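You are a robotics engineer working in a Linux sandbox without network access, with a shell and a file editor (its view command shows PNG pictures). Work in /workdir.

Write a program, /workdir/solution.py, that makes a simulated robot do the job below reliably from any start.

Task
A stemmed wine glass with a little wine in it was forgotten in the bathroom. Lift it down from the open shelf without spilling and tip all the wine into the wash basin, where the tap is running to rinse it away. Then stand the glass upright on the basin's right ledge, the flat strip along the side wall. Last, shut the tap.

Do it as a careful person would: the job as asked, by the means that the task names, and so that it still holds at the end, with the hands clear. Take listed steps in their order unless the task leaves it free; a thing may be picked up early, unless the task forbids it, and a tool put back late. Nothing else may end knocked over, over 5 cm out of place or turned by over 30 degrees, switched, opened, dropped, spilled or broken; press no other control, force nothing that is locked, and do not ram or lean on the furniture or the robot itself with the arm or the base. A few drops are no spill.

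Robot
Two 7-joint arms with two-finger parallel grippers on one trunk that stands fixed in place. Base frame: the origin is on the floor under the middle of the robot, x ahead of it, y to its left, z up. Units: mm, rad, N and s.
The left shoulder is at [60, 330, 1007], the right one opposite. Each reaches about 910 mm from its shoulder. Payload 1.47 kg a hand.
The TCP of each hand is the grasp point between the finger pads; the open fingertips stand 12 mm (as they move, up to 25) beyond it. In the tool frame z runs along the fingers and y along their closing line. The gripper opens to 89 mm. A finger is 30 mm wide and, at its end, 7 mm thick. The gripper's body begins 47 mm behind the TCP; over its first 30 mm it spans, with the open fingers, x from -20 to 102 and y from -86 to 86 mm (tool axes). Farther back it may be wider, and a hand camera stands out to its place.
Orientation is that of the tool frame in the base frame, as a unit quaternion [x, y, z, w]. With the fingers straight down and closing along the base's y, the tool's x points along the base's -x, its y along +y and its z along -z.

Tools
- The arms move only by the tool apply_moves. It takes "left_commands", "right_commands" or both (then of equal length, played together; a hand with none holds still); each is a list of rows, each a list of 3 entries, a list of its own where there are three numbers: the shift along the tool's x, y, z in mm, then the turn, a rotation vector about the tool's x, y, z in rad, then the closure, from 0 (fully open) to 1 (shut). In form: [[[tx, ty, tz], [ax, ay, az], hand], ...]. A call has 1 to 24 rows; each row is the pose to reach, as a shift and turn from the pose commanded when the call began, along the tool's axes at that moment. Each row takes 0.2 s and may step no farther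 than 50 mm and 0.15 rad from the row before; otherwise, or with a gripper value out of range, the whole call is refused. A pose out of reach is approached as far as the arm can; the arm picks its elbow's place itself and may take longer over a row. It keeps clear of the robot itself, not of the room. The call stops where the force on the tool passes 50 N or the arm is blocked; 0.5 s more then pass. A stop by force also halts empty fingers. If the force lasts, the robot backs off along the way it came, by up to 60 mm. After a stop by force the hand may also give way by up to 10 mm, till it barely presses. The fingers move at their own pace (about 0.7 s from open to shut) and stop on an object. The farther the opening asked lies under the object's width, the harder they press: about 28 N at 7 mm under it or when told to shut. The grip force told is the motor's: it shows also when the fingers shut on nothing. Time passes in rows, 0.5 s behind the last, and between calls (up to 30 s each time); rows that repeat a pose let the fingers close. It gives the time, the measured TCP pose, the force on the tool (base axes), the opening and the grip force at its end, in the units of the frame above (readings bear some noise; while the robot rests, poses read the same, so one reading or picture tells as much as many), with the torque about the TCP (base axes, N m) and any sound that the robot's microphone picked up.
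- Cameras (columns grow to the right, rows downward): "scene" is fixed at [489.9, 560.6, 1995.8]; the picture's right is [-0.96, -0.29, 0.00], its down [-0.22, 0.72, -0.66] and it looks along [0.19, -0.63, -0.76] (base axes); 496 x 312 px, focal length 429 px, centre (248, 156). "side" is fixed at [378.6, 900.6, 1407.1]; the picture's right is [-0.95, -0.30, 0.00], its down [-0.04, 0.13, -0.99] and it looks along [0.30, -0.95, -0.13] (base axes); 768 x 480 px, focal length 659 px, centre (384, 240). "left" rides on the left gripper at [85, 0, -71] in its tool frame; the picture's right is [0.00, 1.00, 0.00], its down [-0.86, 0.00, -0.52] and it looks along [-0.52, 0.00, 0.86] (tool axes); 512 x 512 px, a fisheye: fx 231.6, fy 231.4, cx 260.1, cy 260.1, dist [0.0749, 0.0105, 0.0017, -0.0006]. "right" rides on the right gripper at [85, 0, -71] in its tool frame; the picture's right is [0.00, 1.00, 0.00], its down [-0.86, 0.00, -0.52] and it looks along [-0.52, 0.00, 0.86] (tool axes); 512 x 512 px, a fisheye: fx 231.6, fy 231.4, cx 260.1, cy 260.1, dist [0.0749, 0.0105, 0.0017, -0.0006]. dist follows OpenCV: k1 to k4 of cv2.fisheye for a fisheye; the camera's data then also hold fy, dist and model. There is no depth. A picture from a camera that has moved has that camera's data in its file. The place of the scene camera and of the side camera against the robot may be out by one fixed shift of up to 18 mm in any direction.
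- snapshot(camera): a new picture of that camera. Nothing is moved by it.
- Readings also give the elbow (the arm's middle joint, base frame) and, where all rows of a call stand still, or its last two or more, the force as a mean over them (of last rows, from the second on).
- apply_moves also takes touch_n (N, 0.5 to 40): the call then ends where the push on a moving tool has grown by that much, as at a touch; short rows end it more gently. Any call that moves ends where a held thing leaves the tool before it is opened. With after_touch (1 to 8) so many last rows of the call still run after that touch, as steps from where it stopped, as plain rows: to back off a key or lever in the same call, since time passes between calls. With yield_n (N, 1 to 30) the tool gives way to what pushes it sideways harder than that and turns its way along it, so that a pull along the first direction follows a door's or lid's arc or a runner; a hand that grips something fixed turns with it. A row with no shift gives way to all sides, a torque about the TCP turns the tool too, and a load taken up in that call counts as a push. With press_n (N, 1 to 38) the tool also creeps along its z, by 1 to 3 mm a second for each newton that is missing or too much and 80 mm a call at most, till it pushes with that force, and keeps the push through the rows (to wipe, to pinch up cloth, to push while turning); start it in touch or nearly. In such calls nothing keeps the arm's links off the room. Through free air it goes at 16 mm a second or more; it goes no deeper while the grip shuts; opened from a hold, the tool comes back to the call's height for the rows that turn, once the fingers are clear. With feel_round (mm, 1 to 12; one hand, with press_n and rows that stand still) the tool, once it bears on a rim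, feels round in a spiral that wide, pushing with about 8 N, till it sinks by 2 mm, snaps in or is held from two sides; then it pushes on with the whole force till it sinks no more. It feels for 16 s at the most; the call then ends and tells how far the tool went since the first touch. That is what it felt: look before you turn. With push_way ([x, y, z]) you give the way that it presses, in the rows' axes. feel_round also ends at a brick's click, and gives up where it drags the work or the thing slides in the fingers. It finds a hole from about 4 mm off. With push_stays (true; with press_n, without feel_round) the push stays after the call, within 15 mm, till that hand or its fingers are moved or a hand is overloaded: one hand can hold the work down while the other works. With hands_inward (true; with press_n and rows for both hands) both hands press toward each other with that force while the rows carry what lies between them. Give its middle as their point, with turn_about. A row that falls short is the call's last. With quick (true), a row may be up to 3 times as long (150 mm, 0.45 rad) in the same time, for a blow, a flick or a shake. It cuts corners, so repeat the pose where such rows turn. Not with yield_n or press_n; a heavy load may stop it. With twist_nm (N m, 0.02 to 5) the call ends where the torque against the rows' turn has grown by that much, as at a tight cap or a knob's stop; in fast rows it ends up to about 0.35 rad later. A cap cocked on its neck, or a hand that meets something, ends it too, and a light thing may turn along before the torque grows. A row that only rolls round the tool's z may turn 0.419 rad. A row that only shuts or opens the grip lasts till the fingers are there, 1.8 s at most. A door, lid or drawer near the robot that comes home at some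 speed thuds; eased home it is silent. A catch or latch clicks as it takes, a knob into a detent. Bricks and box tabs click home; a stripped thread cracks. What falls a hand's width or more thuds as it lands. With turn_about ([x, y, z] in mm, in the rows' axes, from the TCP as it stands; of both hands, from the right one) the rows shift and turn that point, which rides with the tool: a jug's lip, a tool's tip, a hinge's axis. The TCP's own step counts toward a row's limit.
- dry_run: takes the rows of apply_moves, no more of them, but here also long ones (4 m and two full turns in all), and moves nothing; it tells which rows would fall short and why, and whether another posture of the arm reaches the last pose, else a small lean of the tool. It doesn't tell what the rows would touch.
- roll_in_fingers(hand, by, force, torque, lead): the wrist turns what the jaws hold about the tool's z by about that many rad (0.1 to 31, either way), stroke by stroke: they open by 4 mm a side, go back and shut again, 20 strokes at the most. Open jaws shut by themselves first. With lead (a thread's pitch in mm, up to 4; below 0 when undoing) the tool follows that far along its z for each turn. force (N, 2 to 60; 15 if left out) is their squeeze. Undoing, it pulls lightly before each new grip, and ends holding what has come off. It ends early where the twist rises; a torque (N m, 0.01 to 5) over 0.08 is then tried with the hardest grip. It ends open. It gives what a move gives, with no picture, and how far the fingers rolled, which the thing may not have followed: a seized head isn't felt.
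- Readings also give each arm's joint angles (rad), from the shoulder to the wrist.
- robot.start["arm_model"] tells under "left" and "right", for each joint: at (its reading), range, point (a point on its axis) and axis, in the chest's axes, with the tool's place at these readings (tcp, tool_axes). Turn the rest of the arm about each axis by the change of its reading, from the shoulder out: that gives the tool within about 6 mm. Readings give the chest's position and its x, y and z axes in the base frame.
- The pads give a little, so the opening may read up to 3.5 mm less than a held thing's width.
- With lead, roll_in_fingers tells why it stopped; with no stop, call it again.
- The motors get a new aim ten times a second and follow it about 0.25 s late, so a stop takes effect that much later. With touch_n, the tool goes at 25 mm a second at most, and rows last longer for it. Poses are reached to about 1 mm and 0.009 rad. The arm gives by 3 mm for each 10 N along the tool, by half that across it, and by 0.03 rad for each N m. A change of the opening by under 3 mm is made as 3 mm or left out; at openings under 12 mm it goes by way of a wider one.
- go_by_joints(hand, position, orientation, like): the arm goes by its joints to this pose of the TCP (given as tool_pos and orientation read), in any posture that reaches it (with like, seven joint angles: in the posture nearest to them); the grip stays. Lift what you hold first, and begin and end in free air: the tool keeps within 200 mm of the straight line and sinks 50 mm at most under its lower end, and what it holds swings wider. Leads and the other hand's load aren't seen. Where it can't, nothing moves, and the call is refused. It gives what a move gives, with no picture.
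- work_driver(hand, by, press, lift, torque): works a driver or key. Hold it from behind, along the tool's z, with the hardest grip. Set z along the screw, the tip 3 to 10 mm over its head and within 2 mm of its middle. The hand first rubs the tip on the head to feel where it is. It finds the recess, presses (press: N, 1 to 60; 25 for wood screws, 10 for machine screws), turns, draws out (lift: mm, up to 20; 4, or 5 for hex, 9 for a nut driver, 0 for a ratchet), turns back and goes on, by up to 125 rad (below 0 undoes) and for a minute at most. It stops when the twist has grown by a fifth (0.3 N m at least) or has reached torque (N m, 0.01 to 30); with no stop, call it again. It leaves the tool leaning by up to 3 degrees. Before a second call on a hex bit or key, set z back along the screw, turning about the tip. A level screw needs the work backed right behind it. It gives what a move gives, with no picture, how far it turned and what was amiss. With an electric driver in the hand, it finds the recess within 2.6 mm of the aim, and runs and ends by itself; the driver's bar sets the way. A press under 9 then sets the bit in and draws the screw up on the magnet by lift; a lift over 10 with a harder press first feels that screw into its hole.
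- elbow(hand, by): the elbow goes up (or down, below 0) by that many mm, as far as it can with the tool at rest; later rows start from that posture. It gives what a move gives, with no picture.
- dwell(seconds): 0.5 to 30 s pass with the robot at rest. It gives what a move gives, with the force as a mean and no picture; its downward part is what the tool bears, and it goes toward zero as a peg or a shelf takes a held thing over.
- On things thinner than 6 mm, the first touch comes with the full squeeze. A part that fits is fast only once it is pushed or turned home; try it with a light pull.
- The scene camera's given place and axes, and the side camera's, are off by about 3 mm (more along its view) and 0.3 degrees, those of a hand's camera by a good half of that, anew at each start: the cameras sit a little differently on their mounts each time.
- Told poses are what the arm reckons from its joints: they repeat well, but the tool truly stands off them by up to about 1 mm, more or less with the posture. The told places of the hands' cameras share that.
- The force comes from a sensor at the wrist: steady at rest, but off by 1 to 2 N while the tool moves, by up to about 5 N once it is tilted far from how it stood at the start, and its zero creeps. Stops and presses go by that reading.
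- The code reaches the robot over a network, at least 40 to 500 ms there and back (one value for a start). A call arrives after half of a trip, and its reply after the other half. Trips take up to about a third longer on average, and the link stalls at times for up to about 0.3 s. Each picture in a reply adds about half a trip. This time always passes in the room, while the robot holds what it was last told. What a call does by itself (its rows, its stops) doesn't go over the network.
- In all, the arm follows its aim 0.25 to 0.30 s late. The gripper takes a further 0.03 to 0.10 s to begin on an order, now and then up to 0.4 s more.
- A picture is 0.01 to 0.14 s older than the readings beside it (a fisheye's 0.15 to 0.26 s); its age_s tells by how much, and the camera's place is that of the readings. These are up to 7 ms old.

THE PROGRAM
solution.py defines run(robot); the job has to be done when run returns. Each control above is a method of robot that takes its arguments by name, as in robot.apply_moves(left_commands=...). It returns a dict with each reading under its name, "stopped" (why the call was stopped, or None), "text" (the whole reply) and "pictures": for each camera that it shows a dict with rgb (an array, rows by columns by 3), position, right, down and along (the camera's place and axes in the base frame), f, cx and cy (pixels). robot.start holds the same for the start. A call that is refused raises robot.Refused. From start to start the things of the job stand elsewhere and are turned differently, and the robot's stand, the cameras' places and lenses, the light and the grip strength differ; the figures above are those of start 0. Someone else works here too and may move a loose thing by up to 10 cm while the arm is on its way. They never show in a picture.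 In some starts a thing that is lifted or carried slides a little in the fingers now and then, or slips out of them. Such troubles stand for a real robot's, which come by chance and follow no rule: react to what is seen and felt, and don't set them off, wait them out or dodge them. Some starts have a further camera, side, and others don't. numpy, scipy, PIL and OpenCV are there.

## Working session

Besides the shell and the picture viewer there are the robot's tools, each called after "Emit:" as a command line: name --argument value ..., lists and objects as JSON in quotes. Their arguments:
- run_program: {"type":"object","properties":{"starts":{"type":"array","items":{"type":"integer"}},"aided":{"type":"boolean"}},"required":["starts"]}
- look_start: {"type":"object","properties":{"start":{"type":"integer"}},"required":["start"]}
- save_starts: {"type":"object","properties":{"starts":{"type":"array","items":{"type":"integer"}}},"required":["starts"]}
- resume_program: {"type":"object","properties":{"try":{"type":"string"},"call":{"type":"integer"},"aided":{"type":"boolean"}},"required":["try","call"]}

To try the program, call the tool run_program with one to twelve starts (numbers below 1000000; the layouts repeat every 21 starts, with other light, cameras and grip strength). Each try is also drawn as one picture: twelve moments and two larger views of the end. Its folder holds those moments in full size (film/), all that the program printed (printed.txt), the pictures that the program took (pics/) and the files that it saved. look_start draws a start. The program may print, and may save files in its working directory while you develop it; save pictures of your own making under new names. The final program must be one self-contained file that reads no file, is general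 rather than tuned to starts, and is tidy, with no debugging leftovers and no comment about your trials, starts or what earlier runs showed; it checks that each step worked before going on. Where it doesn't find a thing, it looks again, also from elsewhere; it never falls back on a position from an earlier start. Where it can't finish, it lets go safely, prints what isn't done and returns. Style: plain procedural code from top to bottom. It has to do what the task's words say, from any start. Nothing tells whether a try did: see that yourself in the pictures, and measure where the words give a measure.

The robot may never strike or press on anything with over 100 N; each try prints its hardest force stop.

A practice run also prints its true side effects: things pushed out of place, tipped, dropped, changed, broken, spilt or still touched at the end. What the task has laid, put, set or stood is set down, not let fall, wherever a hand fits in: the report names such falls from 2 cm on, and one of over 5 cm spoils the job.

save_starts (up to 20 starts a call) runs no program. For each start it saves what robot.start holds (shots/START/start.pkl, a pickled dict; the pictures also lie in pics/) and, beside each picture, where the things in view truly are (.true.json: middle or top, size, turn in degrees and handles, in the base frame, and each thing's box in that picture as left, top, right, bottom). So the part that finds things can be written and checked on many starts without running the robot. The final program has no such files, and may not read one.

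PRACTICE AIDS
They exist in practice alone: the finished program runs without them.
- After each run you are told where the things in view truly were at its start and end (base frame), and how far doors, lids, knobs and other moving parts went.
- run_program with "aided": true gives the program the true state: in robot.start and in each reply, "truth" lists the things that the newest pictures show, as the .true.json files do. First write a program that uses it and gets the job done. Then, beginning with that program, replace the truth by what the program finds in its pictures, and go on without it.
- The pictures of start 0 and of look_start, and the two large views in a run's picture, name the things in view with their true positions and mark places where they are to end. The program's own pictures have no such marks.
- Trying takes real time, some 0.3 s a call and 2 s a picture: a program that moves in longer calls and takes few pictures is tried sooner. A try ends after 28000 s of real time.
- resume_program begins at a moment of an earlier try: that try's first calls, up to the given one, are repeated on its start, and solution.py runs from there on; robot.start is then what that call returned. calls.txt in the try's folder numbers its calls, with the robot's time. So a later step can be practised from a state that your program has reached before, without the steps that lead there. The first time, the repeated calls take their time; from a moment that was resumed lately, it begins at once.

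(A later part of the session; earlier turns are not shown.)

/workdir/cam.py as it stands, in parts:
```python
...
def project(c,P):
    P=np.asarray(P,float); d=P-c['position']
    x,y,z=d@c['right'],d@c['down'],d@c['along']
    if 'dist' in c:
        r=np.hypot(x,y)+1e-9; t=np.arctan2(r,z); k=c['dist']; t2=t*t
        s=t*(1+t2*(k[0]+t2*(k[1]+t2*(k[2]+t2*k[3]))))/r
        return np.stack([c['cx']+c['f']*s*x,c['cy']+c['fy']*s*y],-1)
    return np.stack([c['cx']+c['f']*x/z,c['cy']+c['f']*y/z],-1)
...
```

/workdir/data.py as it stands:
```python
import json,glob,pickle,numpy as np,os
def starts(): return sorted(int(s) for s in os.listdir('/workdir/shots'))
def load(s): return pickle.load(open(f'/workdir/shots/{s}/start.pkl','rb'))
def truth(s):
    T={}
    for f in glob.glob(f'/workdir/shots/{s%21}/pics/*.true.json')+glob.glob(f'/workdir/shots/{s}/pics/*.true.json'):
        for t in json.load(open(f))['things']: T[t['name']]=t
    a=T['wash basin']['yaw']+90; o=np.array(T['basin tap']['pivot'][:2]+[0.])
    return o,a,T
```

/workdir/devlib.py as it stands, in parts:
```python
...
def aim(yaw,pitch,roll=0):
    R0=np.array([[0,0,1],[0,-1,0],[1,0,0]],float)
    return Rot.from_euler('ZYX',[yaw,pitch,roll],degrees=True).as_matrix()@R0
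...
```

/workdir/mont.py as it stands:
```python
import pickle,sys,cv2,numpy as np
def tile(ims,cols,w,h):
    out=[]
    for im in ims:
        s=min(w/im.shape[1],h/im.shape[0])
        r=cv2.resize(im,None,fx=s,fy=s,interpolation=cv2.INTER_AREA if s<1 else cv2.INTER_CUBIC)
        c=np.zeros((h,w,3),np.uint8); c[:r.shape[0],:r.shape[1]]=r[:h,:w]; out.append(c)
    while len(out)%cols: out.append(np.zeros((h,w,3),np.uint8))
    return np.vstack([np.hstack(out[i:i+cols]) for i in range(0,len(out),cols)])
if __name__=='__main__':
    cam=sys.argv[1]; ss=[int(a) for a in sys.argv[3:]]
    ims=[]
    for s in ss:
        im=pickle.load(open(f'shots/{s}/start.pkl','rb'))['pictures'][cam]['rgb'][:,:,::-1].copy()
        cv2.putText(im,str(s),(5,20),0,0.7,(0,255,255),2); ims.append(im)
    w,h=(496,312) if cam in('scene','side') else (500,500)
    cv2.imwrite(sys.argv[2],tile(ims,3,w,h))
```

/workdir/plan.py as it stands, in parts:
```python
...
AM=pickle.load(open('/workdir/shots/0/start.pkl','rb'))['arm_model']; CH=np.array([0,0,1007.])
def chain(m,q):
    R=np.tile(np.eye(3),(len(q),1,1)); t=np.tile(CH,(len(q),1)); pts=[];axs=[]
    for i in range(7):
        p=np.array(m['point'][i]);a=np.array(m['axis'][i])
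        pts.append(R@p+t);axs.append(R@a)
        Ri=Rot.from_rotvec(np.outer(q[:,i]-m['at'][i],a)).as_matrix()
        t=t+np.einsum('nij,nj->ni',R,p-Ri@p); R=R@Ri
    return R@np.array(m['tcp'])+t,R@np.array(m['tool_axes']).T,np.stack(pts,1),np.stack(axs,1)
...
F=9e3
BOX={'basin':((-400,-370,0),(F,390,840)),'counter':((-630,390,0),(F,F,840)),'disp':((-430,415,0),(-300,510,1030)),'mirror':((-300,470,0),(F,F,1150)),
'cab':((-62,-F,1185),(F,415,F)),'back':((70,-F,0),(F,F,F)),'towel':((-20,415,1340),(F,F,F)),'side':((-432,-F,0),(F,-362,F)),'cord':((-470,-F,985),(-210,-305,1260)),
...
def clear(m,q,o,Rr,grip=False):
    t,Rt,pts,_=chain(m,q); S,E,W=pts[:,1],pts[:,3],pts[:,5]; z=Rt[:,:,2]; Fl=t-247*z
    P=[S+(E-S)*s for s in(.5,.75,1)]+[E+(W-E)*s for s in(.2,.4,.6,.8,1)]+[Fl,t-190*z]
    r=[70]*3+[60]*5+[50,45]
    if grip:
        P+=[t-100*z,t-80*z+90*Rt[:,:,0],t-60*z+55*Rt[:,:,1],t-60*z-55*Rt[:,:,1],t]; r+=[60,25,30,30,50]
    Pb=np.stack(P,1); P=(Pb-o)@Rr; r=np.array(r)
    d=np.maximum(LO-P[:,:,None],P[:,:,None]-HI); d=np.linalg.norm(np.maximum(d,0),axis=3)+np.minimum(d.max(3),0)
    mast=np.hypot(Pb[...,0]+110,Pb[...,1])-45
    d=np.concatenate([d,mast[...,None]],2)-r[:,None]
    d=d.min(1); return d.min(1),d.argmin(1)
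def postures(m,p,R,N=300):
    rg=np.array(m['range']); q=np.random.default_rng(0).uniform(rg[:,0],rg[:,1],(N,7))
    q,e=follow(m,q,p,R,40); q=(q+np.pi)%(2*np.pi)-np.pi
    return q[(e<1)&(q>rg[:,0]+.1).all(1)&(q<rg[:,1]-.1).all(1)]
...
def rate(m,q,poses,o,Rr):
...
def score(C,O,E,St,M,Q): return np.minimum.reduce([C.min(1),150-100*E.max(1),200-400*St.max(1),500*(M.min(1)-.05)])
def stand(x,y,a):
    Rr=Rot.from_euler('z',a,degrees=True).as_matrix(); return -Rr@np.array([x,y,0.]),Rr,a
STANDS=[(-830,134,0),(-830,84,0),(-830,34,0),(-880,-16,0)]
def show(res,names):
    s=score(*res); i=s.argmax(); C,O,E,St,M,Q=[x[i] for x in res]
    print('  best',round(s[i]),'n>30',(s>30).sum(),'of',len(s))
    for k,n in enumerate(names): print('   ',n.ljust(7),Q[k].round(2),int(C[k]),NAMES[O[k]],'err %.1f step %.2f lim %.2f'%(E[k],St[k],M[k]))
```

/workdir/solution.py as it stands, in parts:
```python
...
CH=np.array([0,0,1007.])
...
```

```bash
cd /workdir; grep -v -E '^(left_|right_|chest|time_s|left joints|right joints)' runs/007_start7/printed.txt | sed -e "s/'handles': \[\[[^]]*\]\]//" -e 's/array//g' -e "s/'foot_top_z'://" | cut -c1-210 | head -130
```

```text
[  -3.  311. 1313.]
plan left 26 23 best 30
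[[ 2.11 -0.87 -0.93  2.16 -2.23  1.55  1.55]
 [ 2.37 -0.86 -1.34  1.77 -2.39  1.33  1.53]
 [ 2.63 -0.98 -1.55  1.32 -2.49  1.11  1.39]
 [ 2.65 -0.98 -1.54  1.3  -2.48  1.1   1.37]
 [ 2.25 -0.79 -1.19  1.92 -2.29  1.42  1.56]
 [ 2.85 -0.87 -1.73  2.05 -2.54  1.56  1.99]
 [ 2.47 -0.65 -1.59  2.3  -2.25  1.27  1.31]
 [ 2.47 -0.63 -1.71  2.27 -2.17  1.1   0.86]
 [ 2.51 -0.62 -1.77  2.16 -2.04  0.98  0.39]
 [ 2.62 -0.62 -1.85  2.05 -1.99  0.95 -0.02]
 [ 2.79 -0.65 -1.93  1.89 -1.91  0.98 -0.54]
 [ 2.46 -0.55 -1.72  2.14 -1.95  0.93  0.33]
 [ 2.85 -0.87 -1.73  2.05 -2.54  1.56  1.99]
 [ 2.21 -1.08 -1.35  1.81 -2.86 -0.28  1.83]
 [ 1.86 -1.14 -1.24  1.98 -2.86 -0.43  1.83]]
goj [-0.08  0.04  0.    0.01  0.04 -0.06 -0.03] 3.5 None
goj [-0.09  0.07  0.   -0.    0.07 -0.08 -0.01] 5.5 None
goj [-0.12  0.1   0.01 -0.01  0.1  -0.12  0.02] 7.4 None
goj [-0.24  0.22  0.06 -0.03  0.16 -0.21  0.12] 9.5 None
look {'centre': [827.0, 177.0, 1313.0], 'yaw': -15.0, 'tilt': 0,  [1211.0, 1416.0], } [([ 23.,  -3., 261.]), ([-500.,  507.,  -84.])]
move left [ 712.  150. 1279.] err [-0.  -0.7  0.1] 0.3 q [2.3, -0.543, -1.511, 1.731, -2.169, 1.093, 1.689] F [-0.5, 0.1, -0.1] t 11.7 None
pre {'centre': [827.0, 177.0, 1313.0], 'yaw': -15.0, 'tilt': 0,  [1211.0, 1416.0], } [([ 34.,  -1., 118.]), ([-500.,  507.,  -84.])]
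move left [ 819.  175. 1279.] err [-0.5  0.  -0.5] 0.2 q [2.663, -0.798, -1.777, 1.299, -2.314, 0.993, 1.511] F [-0.9, -0.1, -0.1] t 14.1 None
at {'centre': [827.0, 177.0, 1313.0], 'yaw': -15.0, 'tilt': 0,  [1211.0, 1416.0], } [([35.,  0.,  8.]), ([-500.,  507.,  -84.])]
grip left 7.6 28.2 [-0.9, -0.1, -0.1] [0.1, 0.2, 0.1]
gripped {'centre': [827.0, 177.0, 1313.0], 'yaw': -15.0, 'tilt': 0,  [1211.0, 1416.0], } [([35.,  1.,  9.]), ([-500.,  507.,  -84.])]
move left [ 819.  175. 1289.] err [ 0.4 -0.7  0.9] 0.3 q [2.674, -0.801, -1.768, 1.265, -2.3, 0.977, 1.477] F [-0.4, 0.1, -2.0] t 17.0 None
lifted {'centre': [828.0, 177.0, 1325.0], 'yaw': -15.0, 'tilt': 0,  [1222.0, 1427.0], } [([35., -1.,  9.]), ([-501.,  507.,  -96.])]
move left [ 654.  136. 1289.] err [-0.2  0.4 -0.5] 0.3 q [2.059, -0.482, -1.234, 1.885, -2.079, 1.161, 1.707] F [-0.4, 0.2, -1.8] t 19.7 None
out {'centre': [662.0, 138.0, 1323.0], 'yaw': -18.0, 'tilt': 0,  [1221.0, 1426.0], } [([35.,  0.,  8.]), ([-335.,  468.,  -94.])]
move left [ 607.  -53. 1060.] err [ 2.1 -0.4 -0.3] 0.2 q [2.939, -0.653, -1.901, 2.019, -2.398, 1.433, 2.128] F [-1.1, 0.1, -1.8] t 23.3 None
[-0.8, 0.3, -1.8] [0.0, 0.02, 0.0] []
pour5 {'centre': [617.0, -54.0, 1095.0], 'yaw': -31.0, 'tilt': 0,  [992.0, 1198.0], } [([35.,  1.,  8.]), ([-290.,  276.,  134.])]
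pour5 {'centre': [617.0, -54.0, 1095.0], 'yaw': -31.0, 'tilt': 0,  [992.0, 1198.0], } [([35.,  1.,  8.]), ([-290.,  276.,  134.])]
move left [ 577.   33. 1000.] err [ 0.2  0.7 -0.6] 0.4 q [2.564, -0.321, -1.782, 2.265, -2.136, 1.016, 1.475] F [-0.7, 0.4, -1.5] t 27.4 None
[-0.8, 0.3, -1.6] [0.03, 0.03, -0.01] []
pour6 {'centre': [591.0, 9.0, 1022.0], 'yaw': -27.0, 'tilt': 47,  [911.0, 1133.0], } [([35., -1.,  8.]), ([-264.,  339.,  207.])]
pour6 {'centre': [591.0, 9.0, 1022.0], 'yaw': -27.0, 'tilt': 47,  [911.0, 1133.0], } [([35., -1.,  8.]), ([-264.,  339.,  207.])]
move left [587.  54. 950.] err [ 0.2  0.3 -0.4] 0.3 q [2.609, -0.38, -1.915, 2.244, -2.094, 0.895, 0.986] F [-0.5, 0.4, -1.4] t 31.6 None
[-0.7, 0.2, -1.4] [0.05, 0.04, -0.01] []
pour7 {'centre': [600.0, 22.0, 958.0], 'yaw': -17.0, 'tilt': 72,  [873.0, 1043.0], } [([35., -1.,  8.]), ([-273.,  352.,  271.])]
pour7 {'centre': [600.0, 22.0, 958.0], 'yaw': -17.0, 'tilt': 72,  [873.0, 1043.0], } [([35., -1.,  8.]), ([-273.,  352.,  271.])]
move left [608.  53. 950.] err [-0.5 -0.3 -0.3] 0.2 q [2.641, -0.429, -1.969, 2.143, -1.969, 0.812, 0.468] F [-0.8, 0.4, -1.5] t 35.4 None
[-0.5, 0.3, -1.4] [0.04, 0.02, -0.02] []
pour8 {'centre': [616.0, 19.0, 947.0], 'yaw': 0.0, 'tilt': 90,  [893.0, 1001.0], } [([34., -1.,  8.]), ([-289.,  349.,  282.])]
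pour8 {'centre': [616.0, 19.0, 947.0], 'yaw': 0.0, 'tilt': 90,  [893.0, 1002.0], } [([34., -1.,  8.]), ([-289.,  349.,  282.])]
move left [630.  36. 965.] err [ 0.   0.1 -0.4] 0.1 q [2.733, -0.475, -2.032, 2.033, -1.918, 0.817, 0.031] F [-0.5, 0.3, -1.2] t 39.0 None
[-0.5, 0.4, -1.2] [0.01, 0.0, -0.03] []
pour9 {'centre': [632.0, 4.0, 952.0], 'yaw': 20.0, 'tilt': 107,  [870.0, 1034.0], } [([33., -2.,  8.]), ([-305.,  334.,  277.])]
pour9 {'centre': [632.0, 4.0, 952.0], 'yaw': 20.0, 'tilt': 107,  [870.0, 1034.0], } [([33., -2.,  8.]), ([-305.,  334.,  277.])]
move left [648.  -4. 990.] err [ 0.6 -0.4 -0.3] 0.5 q [2.855, -0.576, -2.035, 1.878, -1.866, 0.918, -0.515] F [-0.4, 0.4, -1.4] t 43.1 None
[-0.5, 0.3, -1.3] [0.01, -0.03, -0.02] []
pour10 {'centre': [644.0, -29.0, 967.0], 'yaw': 34.0, 'tilt': 128,  [864.0, 1070.0], } [([33., -1.,  8.]), ([-317.,  301.,  262.])]
pour10 {'centre': [644.0, -29.0, 967.0], 'yaw': 34.0, 'tilt': 128,  [864.0, 1070.0], } [([33., -1.,  8.]), ([-317.,  301.,  262.])]
move left [608.  53. 980.] err [-0.6  0.4  0.9] 0.6 q [2.52, -0.405, -1.841, 2.129, -1.88, 0.789, 0.365] F [-0.6, 0.2, -0.8] t 50.5 None
[-0.5, 0.2, -0.9] [0.03, 0.05, -0.01] []
pour11 {'centre': [616.0, 19.0, 977.0], 'yaw': 0.0, 'tilt': 90,  [923.0, 1032.0], } [([34., -1.,  9.]), ([-289.,  349.,  252.])]
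pour11 {'centre': [616.0, 19.0, 977.0], 'yaw': 0.0, 'tilt': 90,  [923.0, 1032.0], } [([34., -1.,  9.]), ([-289.,  349.,  252.])]
move left [ 607.  -53. 1060.] err [-0.1  0.5 -0.2] 0.4 q [2.897, -0.724, -1.833, 2.037, -2.45, 1.489, 2.082] F [-0.5, 0.5, -2.1] t 56.3 None
[-0.9, 0.1, -1.4] [0.0, 0.03, 0.03] []
pour12 {'centre': [615.0, -54.0, 1093.0], 'yaw': -34.0, 'tilt': 0,  [990.0, 1196.0], } [([33.,  1.,  8.]), ([-288.,  276.,  136.])]
pour12 {'centre': [615.0, -54.0, 1093.0], 'yaw': -34.0, 'tilt': 0,  [990.0, 1196.0], } [([33.,  1.,  8.]), ([-288.,  276.,  136.])]
move left [ 517.    8. 1200.] err [-0.4 -0.   0. ] 0.1 q [2.203, -1.066, -1.381, 1.826, -2.733, -0.279, 1.702] F [-2.3, -1.3, -1.3] t 60.7 None
hand {'centre': [520.0, -1.0, 1232.0], 'yaw': -104.0, 'tilt': 0,  [1129.0, 1335.0], } [([32., -0.,  9.]), ([-193.,  329.,   -3.])]
move right [ 270 -300 1229] err [-0.9  0.6  0. ] 0.1 q [1.011, -0.794, -0.337, 1.827, -0.271, 2.065, -2.503] F [0.3, 0.0, 0.2] t 62.0 None
plan right -18 29 best -18
[[-1.44 -1.07  0.89  2.42  2.12  2.11 -1.67]
 [-1.34 -1.14  1.1   2.29  2.35  1.83 -1.58]
 [-1.35 -1.42  1.35  2.54  2.66  0.96 -1.44]
 [-1.97 -1.53  1.81  1.78  2.81 -0.19 -1.19]
 [-1.97 -1.63  1.84  1.75  2.86 -0.2  -1.14]
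 [-1.68 -1.54  1.86  1.95  2.87 -0.29 -1.16]
 [-1.35 -1.14  1.43  2.32  2.48  0.34 -1.4 ]
 [-1.7  -0.94  1.67  1.81  2.05  0.54 -1.25]
 [-1.72 -1.01  1.73  1.84  2.23  0.54 -1.37]]
goj [-0.02 -0.    0.01 -0.    0.    0.01 -0.01] 64.5 None
goj [ 0.08  0.04 -0.02 -0.   -0.04 -0.07  0.02] 66.2 None
goj [ 0.08  0.09 -0.02 -0.01 -0.08 -0.09 -0.05] 68.1 None
prehand {'centre': [520.0, 0.0, 1232.0], 'yaw': -104.0, 'tilt': 0,  [1129.0, 1335.0], } [([32., -0.,  8.]), ([ 69.,   0., 118.])]
move right [ 517.   -9. 1164.] err [-0.   0.2 -0.4] 0.2 q [-1.279, -1.033, 1.108, 2.283, 2.265, 1.745, -1.646] F [0.4, 0.0, 0.1] t 70.8 None
at {'centre': [520.0, 0.0, 1232.0], 'yaw': -104.0, 'tilt': 0,  [1129.0, 1335.0], } [([32., -0.,  8.]), ([69.,  0., -2.])]
grip right 7.6 28.0 [-2.9, -0.7, -0.5] [1.0, 0.1, 0.2]
both {'centre': [520.0, 0.0, 1232.0], 'yaw': -104.0, 'tilt': 0,  [1130.0, 1335.0], } [([32., -0.,  8.]), ([69.,  0., -2.])]
grip left 39.6 0.0 [-2.2, -0.6, 0.1] [0.1, -0.1, 0.2]
alone {'centre': [520.0, 0.0, 1232.0], 'yaw': -104.0, 'tilt': 0,  [1129.0, 1335.0], } [([32., -0.,  8.]), ([69.,  0., -2.])]
move left [ 479.  113. 1200.] err [ 0.2  0.4 -0.3] 0.1 q [1.838, -1.103, -1.288, 2.002, -2.672, -0.445, 1.653] F [-2.2, -0.9, -0.1] t 76.5 None
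back {'centre': [520.0, 0.0, 1232.0], 'yaw': -104.0, 'tilt': 0,  [1129.0, 1335.0], } [([ 32.,   0., 120.]), ([69.,  0., -3.])]
move right [ 600. -254. 1050.] err [-0.2 -0.8  0.3] 0.1 q [-1.333, -1.321, 1.34, 2.531, 2.649, 0.909, -1.529] F [0.5, 0.4, 0.1] t 79.7 None
move right [ 663. -429.  910.] err [1.5 0.3 1.5] 0.5 q [-1.963, -1.532, 1.838, 1.799, 2.63, -0.19, -0.998] F [0.5, -0.1, 1.0] t 82.4 None
above {'centre': [670.0, -436.0, 978.0], 'yaw': 141.0, 'tilt': 0,  [876.0, 1081.0], } [([-222.,    8.,  581.]), ([67.,  1., -2.])]
move right [ 663. -429.  860.] err [ 3.4  1.5 54.5] 1.6 q [-1.962, -1.545, 1.827, 1.796, 2.632, -0.188, -0.974] F [0.4, -1.8, 0.4] t 84.2 stopped in row 5 (right hand): the arm was blocked (forearm on something
down {'centre': [672.0, -434.0, 984.0], 'yaw': 141.0, 'tilt': 2,  [880.0, 1088.0], } [([-217.,    6.,  579.]), ([70., -1., -2.])]
the right forearm leant on something, up to 64 N
hardest press of base, trunk or arm so far: 54 N
stops so far: 1
stopped in row 5 (right hand): the arm was blocked (forearm on something outside); the commanded pose is now the measured one
grip right 39.6 0.1 [-2.2, -0.6, 0.0] [0.1, -0.4, 0.3]
open {'centre': [668.0, -435.0, 943.0], 'yaw': 139.0, 'tilt': 4,  [837.0, 1048.0], } [([-258.,   10.,  579.]), ([29.,  4.,  2.])]
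move right [ 593. -359.  887.] err [ 51.4 -53.   33.9] 2.6 q [-1.881, -1.52, 1.831, 1.869, 2.63, -0.209, -0.953] F [0.2, -0.3, 0.2] t 87.3 stopped in row 4 (right hand): the arm was blocked; the commanded pose 
back {'centre': [674.0, -434.0, 940.0], 'yaw': 139.0, 'tilt': 0,  [838.0, 1043.0], } [([-261.,    4.,  580.]), ([24., -6., 33.])]
move right [ 610. -284. 1050.] err [-0.6  0.  -0.6] 0.4 q [-1.361, -1.309, 1.421, 2.353, 2.4, 0.433, -1.194] F [0.4, -0.2, 0.1] t 89.4 None
tap0 {'centre': [665.0, -402.0, 941.0], 'yaw': 127.0, 'tilt': 0,  [838.0, 1043.0], } [([-260.,    2.,  547.]), ([-86., 106., 101.])]
move right [ 735. -134. 1060.] err [0.9 0.1 0.8] 0.2 q [-1.686, -1.152, 1.529, 1.833, 2.115, 0.712, -1.129] F [0.8, -0.5, 0.8] t 91.3 None
tap1 {'centre': [665.0, -401.0, 940.0], 'yaw': 127.0, 'tilt': 0,  [838.0, 1043.0], } [([-261.,    2.,  546.]), ([-168.,  239.,  -73.])]
move right [ 735. -134. 1000.] err [-0.4  0.5 29. ] 0.5 q [-1.684, -1.19, 1.571, 1.861, 2.225, 0.698, -1.203] F [0.2, 0.0, 1.8] t 94.9 stopped in row 14 (right hand): the force on the tool changed by as much as
tap2 {'centre': [665.0, -401.0, 940.0], 'yaw': 127.0, 'tilt': 0,  [838.0, 1043.0], } [([-261.,    2.,  546.]), ([-139.,  240.,  -87.])]
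hardest press of base, trunk or arm so far: 54 N
stops so far: 2
stopped in row 14 (right hand): the force on the tool changed by as much as was asked; the commanded pose now lies on the row's line, as far along as the tool got
move right [ 735. -134. 1060.] err [ 0.5 -0.4 -1.2] 0.5 q [-1.684, -1.148, 1.534, 1.833, 2.112, 0.705, -1.122] F [0.2, -0.1, 0.3] t 96.2 None
move right [ 610. -284. 1050.] err [-0.4 -0.2  1.1] 0.3 q [-1.361, -1.293, 1.414, 2.354, 2.4, 0.443, -1.206] F [0.5, 0.5, 0.1] t 97.8 None
tap3 {'centre': [665.0, -401.0, 940.0], 'yaw': 127.0, 'tilt': 0,  [838.0, 1043.0], } [([-260.,    1.,  546.]), ([-88., 106., 100.])]
```

View /workdir/runs/007_start7/film.png

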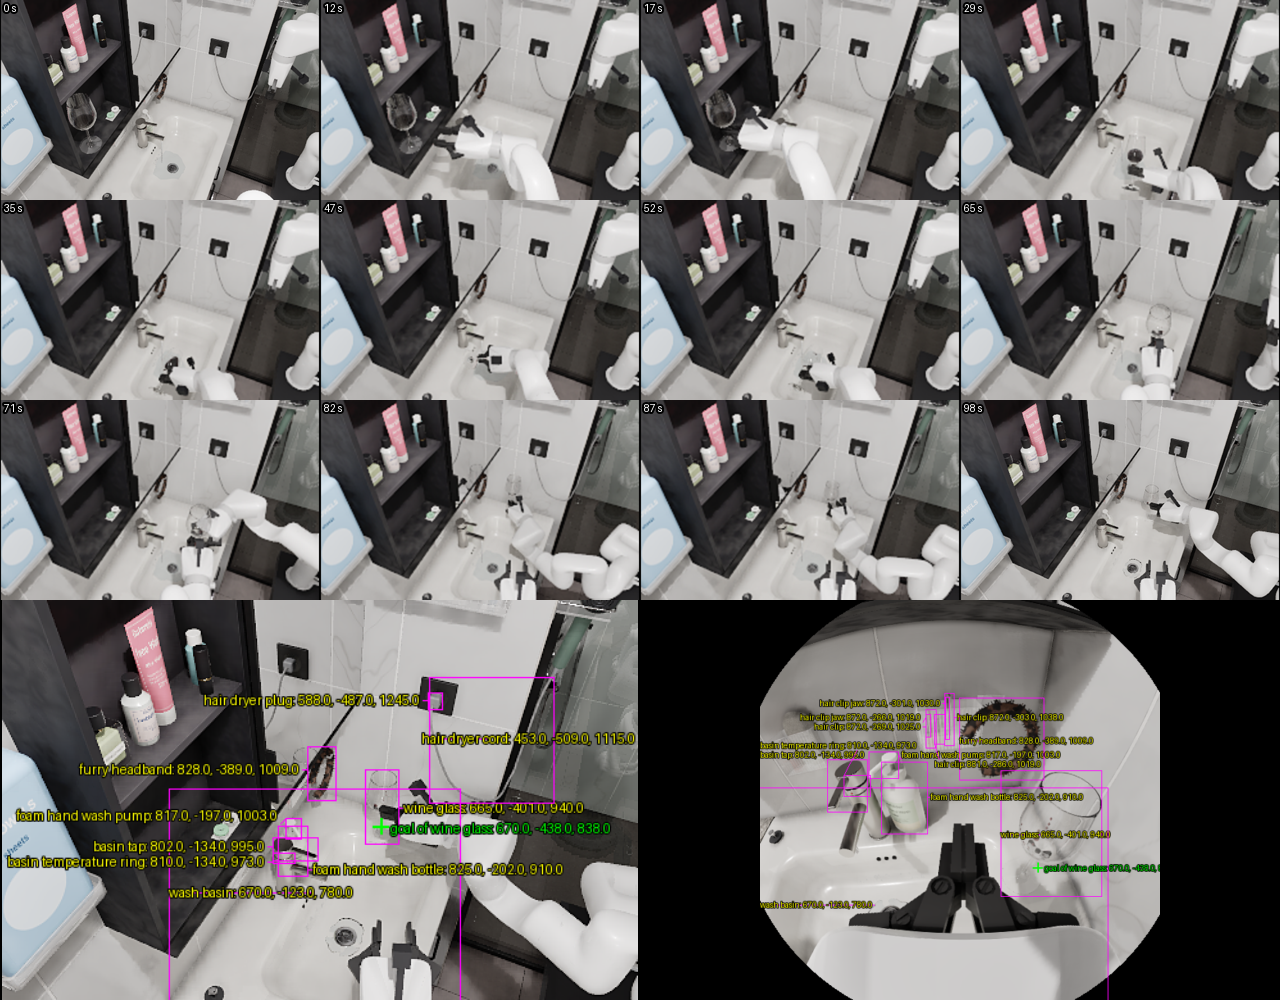

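```bash
cd /workdir
cat > fitarm.py <<'E'
from plan import *
from cam import project
from data import *
import cv2
from mont import tile
def spheres(m,q):
    t,Rt,pts,ax=chain(m,q); S,E,W=pts[:,1],pts[:,3],pts[:,5]; z=Rt[:,:,2]; Fl=t-247*z
    a2,a4,a6=ax[:,1],ax[:,3],ax[:,5]; f=ax[:,4]*np.sign((ax[:,4]*(W-E)).sum(1))[:,None]; U=pts[:,2]
    L=[(S,60),(S+60*a2,55),(S+(U-S)*.3+45*a2,55),(S+(U-S)*.6,52),(E,55),(E-55*a4,52),(E-(U-S)*.3,55),(W-280*f-30*a4,52),(W-210*f,48),(W-140*f,48),(W-75*f+35*a6,48),(W+55*a6,48),(W,50),(Fl-20*z,45),(Fl+40*z,45),(t-120*z,45)]
    return np.stack([l[0] for l in L],1),np.array([l[1] for l in L])
ims=[]
for s,c,h in [(35,'side','right'),(14,'side','right'),(4,'side','right'),(11,'side','left'),(8,'side','left'),(35,'scene','right'),(18,'scene','right'),(12,'side','left')]:
    d=load(s); cam=d['pictures'][c]; q=np.array([d[h+'_joint angles']]); P,r=spheres(d['arm_model'][h],q); P=P[0]
    px=project(cam,P); rr=r*cam['f']/((P-cam['position'])@cam['along'])
    lo=np.maximum((px-rr[:,None]).min(0)-20,0).astype(int); hi=((px+rr[:,None]).max(0)+20).astype(int)
    im=cam['rgb'][lo[1]:hi[1],lo[0]:hi[0],::-1]; k=min(400/im.shape[1],480/im.shape[0]); im=cv2.resize(im,None,fx=k,fy=k,interpolation=cv2.INTER_CUBIC)
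    for i,(p,x) in enumerate(zip(px,rr)):
        cv2.circle(im,tuple(((p-lo)*k).astype(int).tolist()),int(x*k),(0,0,255) if i in(1,2,5,7,10,11) else (255,100,0),1)
    ims.append(im)
cv2.imwrite('v/a.png',tile(ims,4,400,480))
E
python3 fitarm.py
```

```text
(no output)
```

View /workdir/v/a.png

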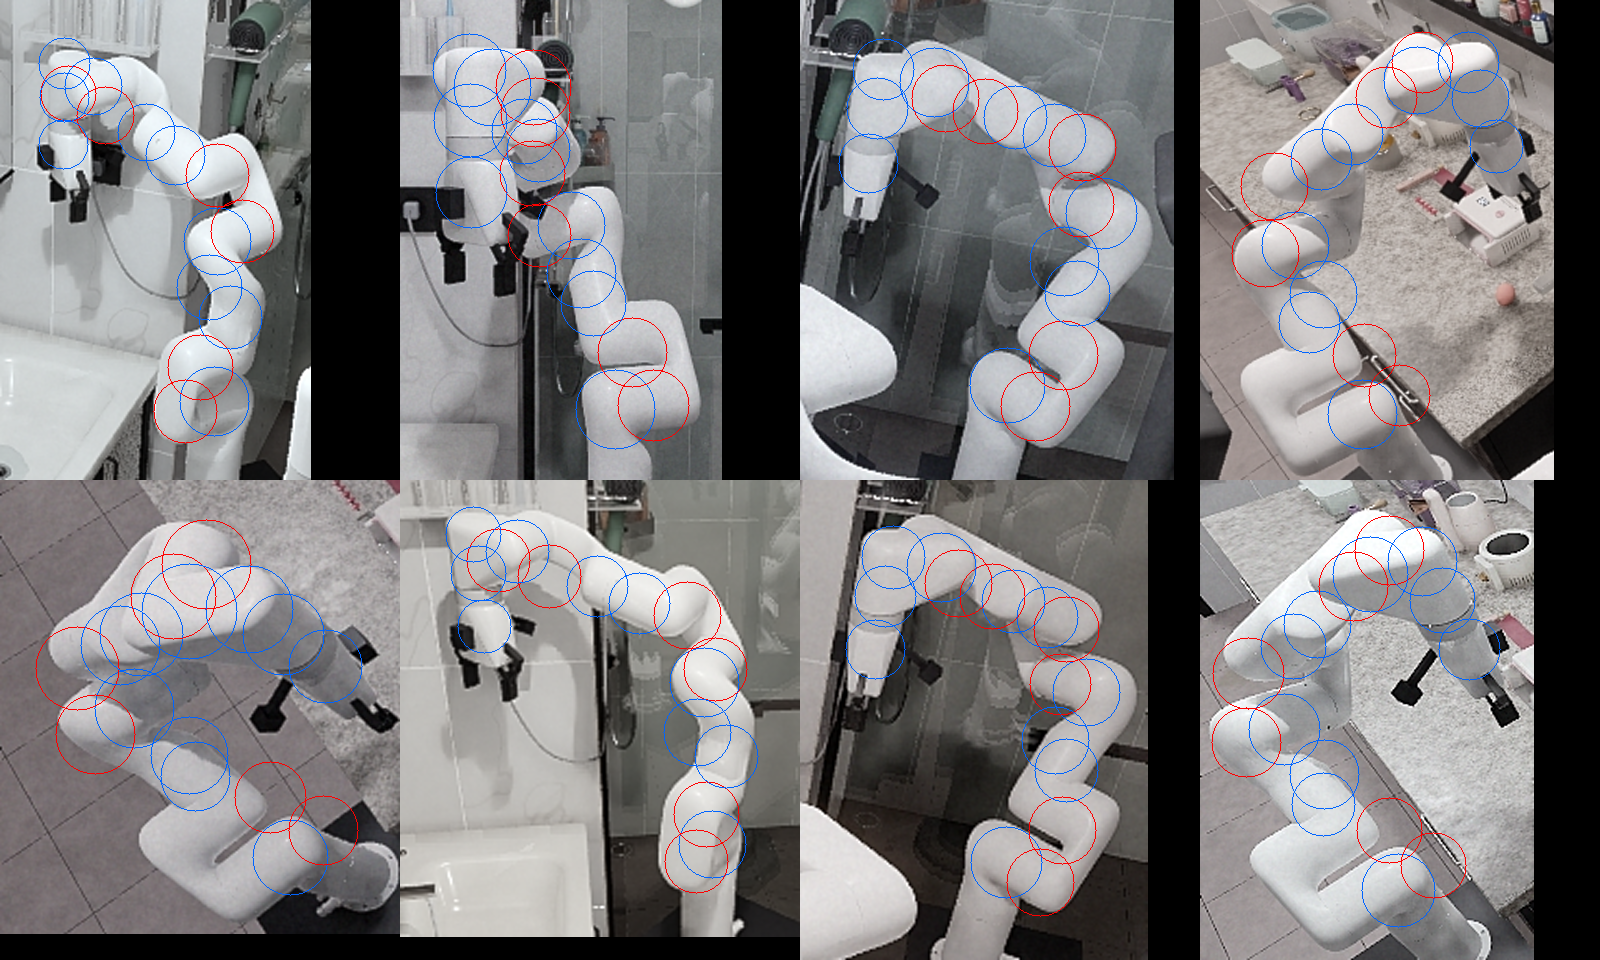

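```bash
cd /workdir; python3 - <<'E'
from plan import *
m=AM['right']; q=np.array([[-1.962,-1.545,1.827,1.796,2.632,-0.188,-0.974]])
t,Rt,pts,ax=chain(m,q); o=np.array([830,-134,0])
print((pts[0]-o).round(),ax[0].round(2),t-o)
E
cat > fitarm2.py <<'E'
from plan import *
from cam import project
from data import *
import cv2
from mont import tile
ims=[]
for s,c,h in [(35,'scene','right'),(1,'side','left'),(11,'side','left'),(8,'side','left'),(35,'side','left'),(9,'scene','left'),(4,'side','left'),(18,'scene','left')]:
    d=load(s); cam=d['pictures'][c]; q=np.array([d[h+'_joint angles']]); t,Rt,pts,ax=chain(d['arm_model'][h],q); pts=pts[0];ax=ax[0]
    W=pts[5];E=pts[3]; f=ax[4]*np.sign(ax[4]@(W-E))
    P=np.array([E,E+100*ax[3],E-100*ax[3],W,W+100*ax[5],W-100*ax[5],W-342*f,t[0],t[0]-247*Rt[0][:,2]])
    px=project(cam,P)
    lo=np.maximum(px.min(0)-30,0).astype(int); hi=(px.max(0)+30).astype(int)
    im=cam['rgb'][lo[1]:hi[1],lo[0]:hi[0],::-1]; k=min(400/im.shape[1],400/im.shape[0]); im=cv2.resize(im,None,fx=k,fy=k,interpolation=cv2.INTER_CUBIC)
    im=(255*(im/255.)**2).astype(np.uint8)
    T=lambda i:tuple(((px[i]-lo)*k).astype(int).tolist())
    for i,j,col in [(0,1,(0,0,255)),(0,2,(0,200,0)),(3,4,(0,0,255)),(3,5,(0,200,0)),(3,6,(255,0,0)),(7,8,(255,0,0))]: cv2.line(im,T(i),T(j),col,2)
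    ims.append(im)
cv2.imwrite('v/a.png',tile(ims,4,400,400))
E
python3 fitarm2.py
```

```text
[[-770. -196. 1007.]
 [-770. -196. 1007.]
 [-658.   75. 1015.]
 [-611.   56. 1001.]
 [-297.  -73.  912.]
 [-297.  -73.  912.]
 [-269. -190.  938.]] [[ 0.    0.    1.  ]
 [ 0.92 -0.38  0.  ]
 [ 0.38  0.92  0.03]
 [-0.22  0.12 -0.97]
 [ 0.79 -0.56 -0.25]
 [ 0.48  0.3   0.83]
 [ 0.7  -0.69 -0.16]] [[-163.66592859 -293.89524356  914.7468    ]]
```

View /workdir/v/a.png

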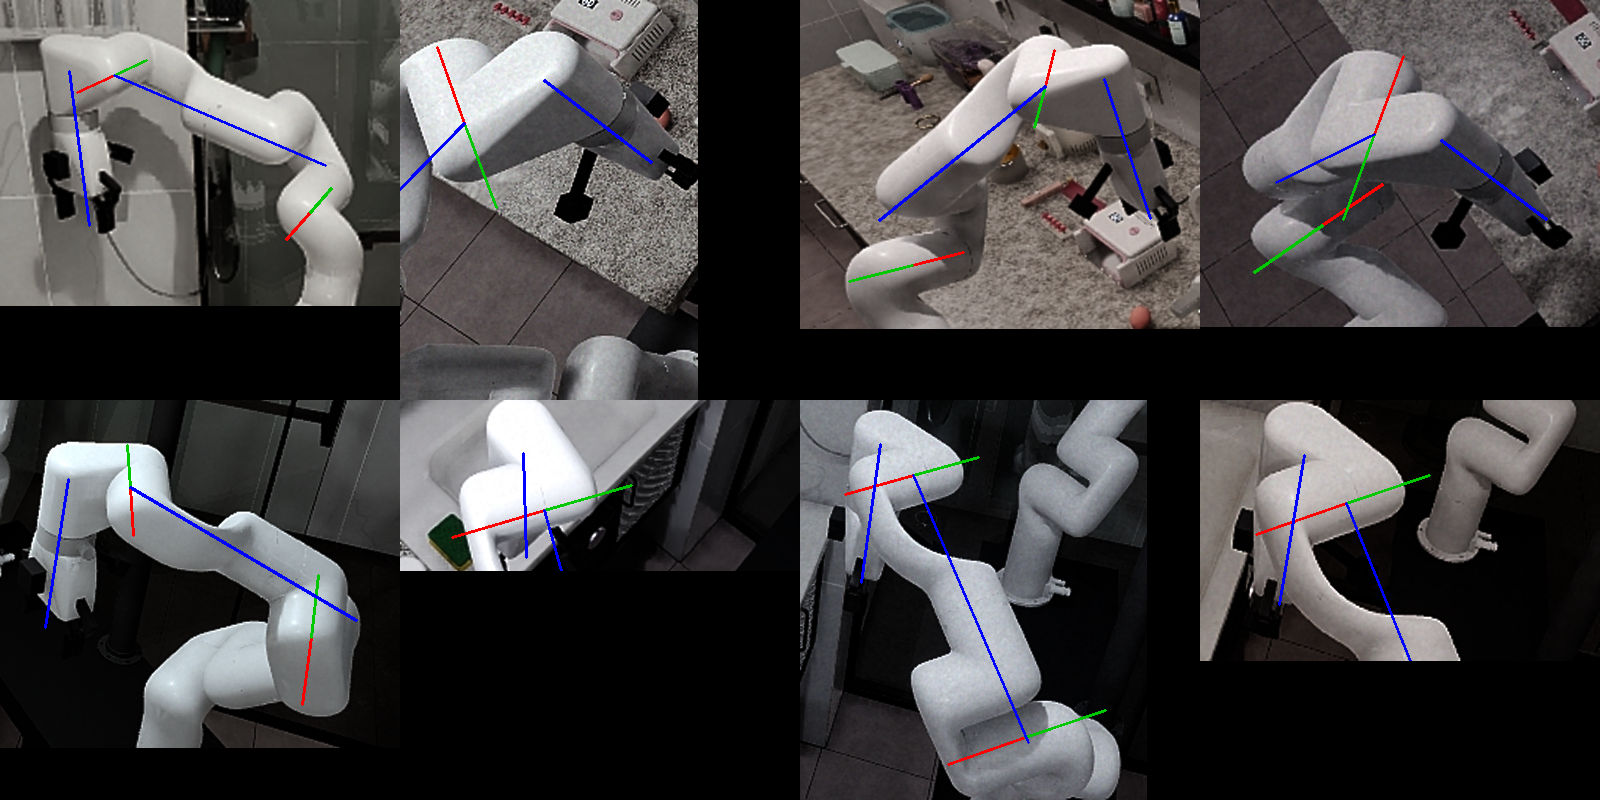

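```bash
cd /workdir
python3 - <<'E'
s=open('plan.py').read()
a=s.index("    t,Rt,pts,_=chain(m,q); S,E,W"); b=s.index("    if grip:")
s=s[:a]+"""    t,Rt,pts,ax=chain(m,q); S,U,E,W=pts[:,1],pts[:,2],pts[:,3],pts[:,5]; z=Rt[:,:,2]; sd=np.sign(m['point'][0][1])
    a2,a4,a6,f=-sd*ax[:,1],sd*ax[:,3],sd*ax[:,5],-sd*ax[:,4]
    P=[S+85*a2+.35*(U-S),S+.65*(U-S),E-25*a4,E+70*a4,W-330*f+65*a4,W-280*f,W-200*f,W-140*f+35*a6,W-70*f+70*a6,W+60*a6,W-15*a6,t-260*z,t-190*z]
    r=[55,55,55,52,52,50,48,45,42,46,48,46,45]
"""+s[b:]
open('plan.py','w').write(s)
E
cat > st2.py <<'E'
from plan import *
import itertools,sys
m=AM['right']
for S in (STANDS[0],STANDS[3],(-880,184,-45)):
  o,Rr,a=stand(*S); W=lambda *p:o+Rr@np.array(p,float)
  for gh,pit in ((30,10),(68,0)):
   for lx in (-140,-190):
    out=[]
    for hd in (-20,-30,-45,-60,-75,-90):
        R=aim(a+hd,pit); p=W(lx,-304,838+gh)-10*R[:,2]
        q=postures(m,p,R,400)
        if len(q)==0: out.append(None); continue
        c,ob=clear(m,q,o,Rr); i=c.argmax(); out.append((hd,int(c[i]),NAMES[ob[i]],float(q[i,6].round(1)),float(q[i,5].round(1))))
    print(S,gh,lx,out)
E
python3 st2.py
```

```text
(-830, 134, 0) 30 -140 [(-20, 17, 'basin', -2.2, 0.6), (-30, 17, 'basin', 1.8, -0.7), (-45, 17, 'basin', 2.2, -0.2), (-60, 17, 'basin', 1.7, 0.2), (-75, 12, 'tap', 2.3, 1.0), (-90, -40, 'tap', 2.1, 1.3)]
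(-830, 134, 0) 30 -190 [(-20, 17, 'basin', -2.3, 0.7), (-30, 17, 'basin', -2.9, 0.7), (-45, 17, 'basin', 2.0, -0.3), (-60, 17, 'basin', 1.8, 0.2), (-75, 17, 'basin', 1.8, 0.6), (-90, 9, 'tap', 2.3, 1.3)]
(-830, 134, 0) 68 -140 [(-20, 20, 'basin', -2.4, 0.7), (-30, 19, 'basin', -2.6, 0.6), (-45, 20, 'basin', 1.9, -0.2), (-60, 19, 'basin', 2.4, 0.4), (-75, 12, 'tap', 2.0, 0.8), (-90, -40, 'tap', 2.2, 1.5)]
(-830, 134, 0) 68 -190 [(-20, 21, 'basin', -2.4, 0.8), (-30, 21, 'basin', 1.8, -0.7), (-45, 20, 'basin', -2.8, -0.1), (-60, 20, 'basin', 1.8, 0.2), (-75, 20, 'basin', 1.8, 0.7), (-90, 9, 'tap', 2.3, 1.4)]
(-880, -16, 0) 30 -140 [(-20, 17, 'basin', -2.2, 0.1), (-30, 17, 'basin', 1.8, -0.2), (-45, 17, 'basin', 2.4, 0.5), (-60, 17, 'basin', 2.3, 1.3), (-75, 12, 'tap', 2.0, 1.3), None]
(-880, -16, 0) 30 -190 [(-20, 17, 'basin', -2.2, 0.2), (-30, 17, 'basin', 1.8, -0.3), (-45, 17, 'basin', 1.7, 0.2), (-60, 17, 'basin', 1.8, 0.6), (-75, 17, 'basin', 1.7, 1.1), (-90, 9, 'tap', 2.1, 1.8)]
(-880, -16, 0) 68 -140 [(-20, 20, 'basin', -2.5, 0.3), (-30, 20, 'basin', 1.9, -0.2), (-45, 20, 'basin', 2.3, 0.4), (-60, 20, 'basin', 2.2, 1.0), (-75, 12, 'tap', 2.1, 1.5), None]
(-880, -16, 0) 68 -190 [(-20, 21, 'basin', -2.5, 0.4), (-30, 21, 'basin', 1.9, -0.2), (-45, 20, 'basin', 1.8, 0.2), (-60, 20, 'basin', 2.3, 0.9), (-75, 19, 'basin', 2.3, 1.6), (-90, 9, 'tap', 2.0, 1.9)]
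(-880, 184, -45) 30 -140 [(-20, 17, 'basin', -2.5, 1.2), (-30, 4, 'basin', 1.5, -1.4), (-45, 17, 'basin', -2.2, 0.6), (-60, 17, 'basin', 2.7, 1.3), (-75, 12, 'tap', 1.8, -0.0), (-90, -40, 'tap', 1.5, 0.4)]
(-880, 184, -45) 30 -190 [(-20, 17, 'basin', -2.6, 1.3), (-30, 17, 'basin', 2.7, 1.0), (-45, 17, 'basin', 1.6, -1.2), (-60, 17, 'basin', -2.2, 0.3), (-75, 17, 'basin', 2.7, 1.5), (-90, 9, 'tap', 2.0, 0.3)]
(-880, 184, -45) 68 -140 [(-20, 20, 'basin', -2.8, 1.3), (-30, 20, 'basin', 2.7, 1.2), (-45, 20, 'basin', -2.3, 0.7), (-60, 19, 'basin', 2.9, 1.3), (-75, 12, 'tap', 2.6, 1.8), (-90, -40, 'tap', 1.5, 0.5)]
(-880, 184, -45) 68 -190 [(-20, 21, 'basin', -2.5, 1.6), (-30, 21, 'basin', 2.9, 1.2), (-45, 20, 'basin', -2.3, 0.8), (-60, 20, 'basin', -2.4, 0.3), (-75, 20, 'basin', 2.5, -0.0), (-90, 8, 'tap', 1.9, 0.4)]
```

```bash
cd /workdir; python3 - <<'E'
s=open('plan.py').read()
s=s.replace("'basin':((-400,-370,0),(F,390,840)),","'front':((-400,-370,0),(-335,390,840)),'lrim':((-400,240,0),(F,390,840)),'rrim':((-400,-370,0),(F,-250,840)),'deck':((-70,-370,0),(F,390,840)),'floor':((-400,-370,0),(F,390,790)),")
open('plan.py','w').write(s)
E
cat > st3.py <<'E'
from plan import *
import itertools,sys
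from multiprocessing import Pool
m=AM['right']
def path(st,H,hr,hd,lx,via):
    o,Rr,a=st; W=lambda *p:o+Rr@np.array(p,float)
    RR=aim(hr,10); Hr=np.array(H)-[0,0,38]; S=aim(a+hd,10); L=W(lx,-304,868)
    P=[('pre',Hr-130*RR[:,2],RR),('at',Hr-10*RR[:,2],RR),('via',W(*via[:3]),aim(a+via[3],10)),('above',L-10*S[:,2]+[0,0,50],S),('down',L-10*S[:,2],S),('back',L-90*S[:,2],S),('up',L-120*S[:,2]+[0,0,130],S)]
    return [p[0] for p in P],[p[1:] for p in P]
def job(x):
    out=[]
    for S in (STANDS[0],STANDS[3]):
        st=stand(*S); names,poses=path(st,*x); q=postures(m,*poses[0]); out.append(round(score(*rate(m,q,poses,*st[:2])).max()))
    return x,out
if __name__=='__main__':
    X=[(H,hr,hd,-160,via) for H in [(520,0,1200),(600,0,1100),(480,60,1100),(600,-60,1200)] for hr in (45,70) for hd in(-30,-45,-60) for via in [(-230,-120,1050,10),(-200,-200,1000,hd)]]
    R=Pool(2).map(job,X); R.sort(key=lambda r:-min(r[1]))
    for r in R[:20]: print(r)
    for S in (STANDS[0],STANDS[3]):
        st=stand(*S); names,poses=path(st,*R[0][0]); q=postures(m,*poses[0]); show(rate(m,q,poses,*st[:2]),names)
E
export OMP_NUM_THREADS=1; time python3 st3.py
```

```text
(((480, 60, 1100), 45, -45, -160, (-200, -200, 1000, -45)), [17, 14])
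(((480, 60, 1100), 45, -30, -160, (-200, -200, 1000, -30)), [13, 14])
(((480, 60, 1100), 45, -45, -160, (-230, -120, 1050, 10)), [13, 13])
(((480, 60, 1100), 45, -60, -160, (-230, -120, 1050, 10)), [13, 13])
(((480, 60, 1100), 45, -30, -160, (-230, -120, 1050, 10)), [7, 13])
(((480, 60, 1100), 45, -60, -160, (-200, -200, 1000, -60)), [13, 2])
(((520, 0, 1200), 45, -30, -160, (-230, -120, 1050, 10)), [2, 0])
(((520, 0, 1200), 45, -30, -160, (-200, -200, 1000, -30)), [18, 0])
(((520, 0, 1200), 45, -45, -160, (-230, -120, 1050, 10)), [14, 0])
(((520, 0, 1200), 45, -45, -160, (-200, -200, 1000, -45)), [25, 0])
(((520, 0, 1200), 45, -60, -160, (-230, -120, 1050, 10)), [37, 0])
(((520, 0, 1200), 45, -60, -160, (-200, -200, 1000, -60)), [39, 0])
(((600, 0, 1100), 45, -60, -160, (-200, -200, 1000, -60)), [17, -17])
(((600, -60, 1200), 45, -45, -160, (-200, -200, 1000, -45)), [25, -29])
(((600, -60, 1200), 45, -45, -160, (-230, -120, 1050, 10)), [-2, -32])
(((600, -60, 1200), 45, -60, -160, (-200, -200, 1000, -60)), [32, -32])
(((600, 0, 1100), 45, -45, -160, (-230, -120, 1050, 10)), [1, -33])
(((480, 60, 1100), 70, -45, -160, (-230, -120, 1050, 10)), [-33, -35])
(((600, 0, 1100), 45, -45, -160, (-200, -200, 1000, -45)), [12, -36])
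(((480, 60, 1100), 70, -45, -160, (-200, -200, 1000, -45)), [-33, -36])
  best 17 n>30 0 of 136
    pre     [ 2.2   1.04 -2.07  2.8  -0.75 -1.36  1.25] 1000 front err 0.0 step 0.00 lim 9.00
    at      [ 1.94  0.99 -1.69  2.46 -0.53 -1.21  1.24] 20 mast err 0.0 step 0.11 lim 0.33
    via     [ 1.61  1.31 -1.59  2.36 -0.12  0.05  1.51] 17 mast err 0.0 step 0.09 lim 0.48
    above   [ 1.27  1.49 -1.43  2.3  -0.06 -0.23  1.63] 63 front err 0.0 step 0.07 lim 0.57
    down    [ 1.26  1.61 -1.35  2.27  0.   -0.23  1.7 ] 19 front err 0.0 step 0.06 lim 0.45
    back    [ 1.55  1.55 -1.35  2.45  0.   -0.13  1.7 ] 24 front err 0.0 step 0.10 lim 0.47
    up      [ 1.73  1.29 -1.67  2.53 -0.13 -0.01  1.46] 58 front err 0.0 step 0.07 lim 0.57
  best 14 n>30 0 of 136
    pre     [-0.9  -0.99  1.06  2.81 -0.75 -1.33  1.2 ] 1000 front err 0.0 step 0.00 lim 9.00
    at      [-1.19 -0.93  1.47  2.47 -0.52 -1.18  1.18] 26 mast err 0.0 step 0.11 lim 0.37
    via     [-1.54 -1.36  1.63  1.9  -0.04  0.5   1.5 ] 14 mast err 0.0 step 0.12 lim 0.55
    above   [-1.74 -1.49  1.73  1.97 -0.    0.22  1.6 ] 61 front err 0.0 step 0.06 lim 0.54
    down    [-1.75 -1.58  1.78  1.94  0.03  0.22  1.67] 17 front err 0.0 step 0.05 lim 0.44
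    back    [-1.52 -1.54  1.78  2.06  0.03  0.34  1.67] 23 front err 0.0 step 0.08 lim 0.46
    up      [-1.4  -1.33  1.56  2.1  -0.05  0.44  1.47] 58 front err 0.0 step 0.05 lim 0.53
real	0m30.384s
user	0m50.537s
sys	0m3.329s
```

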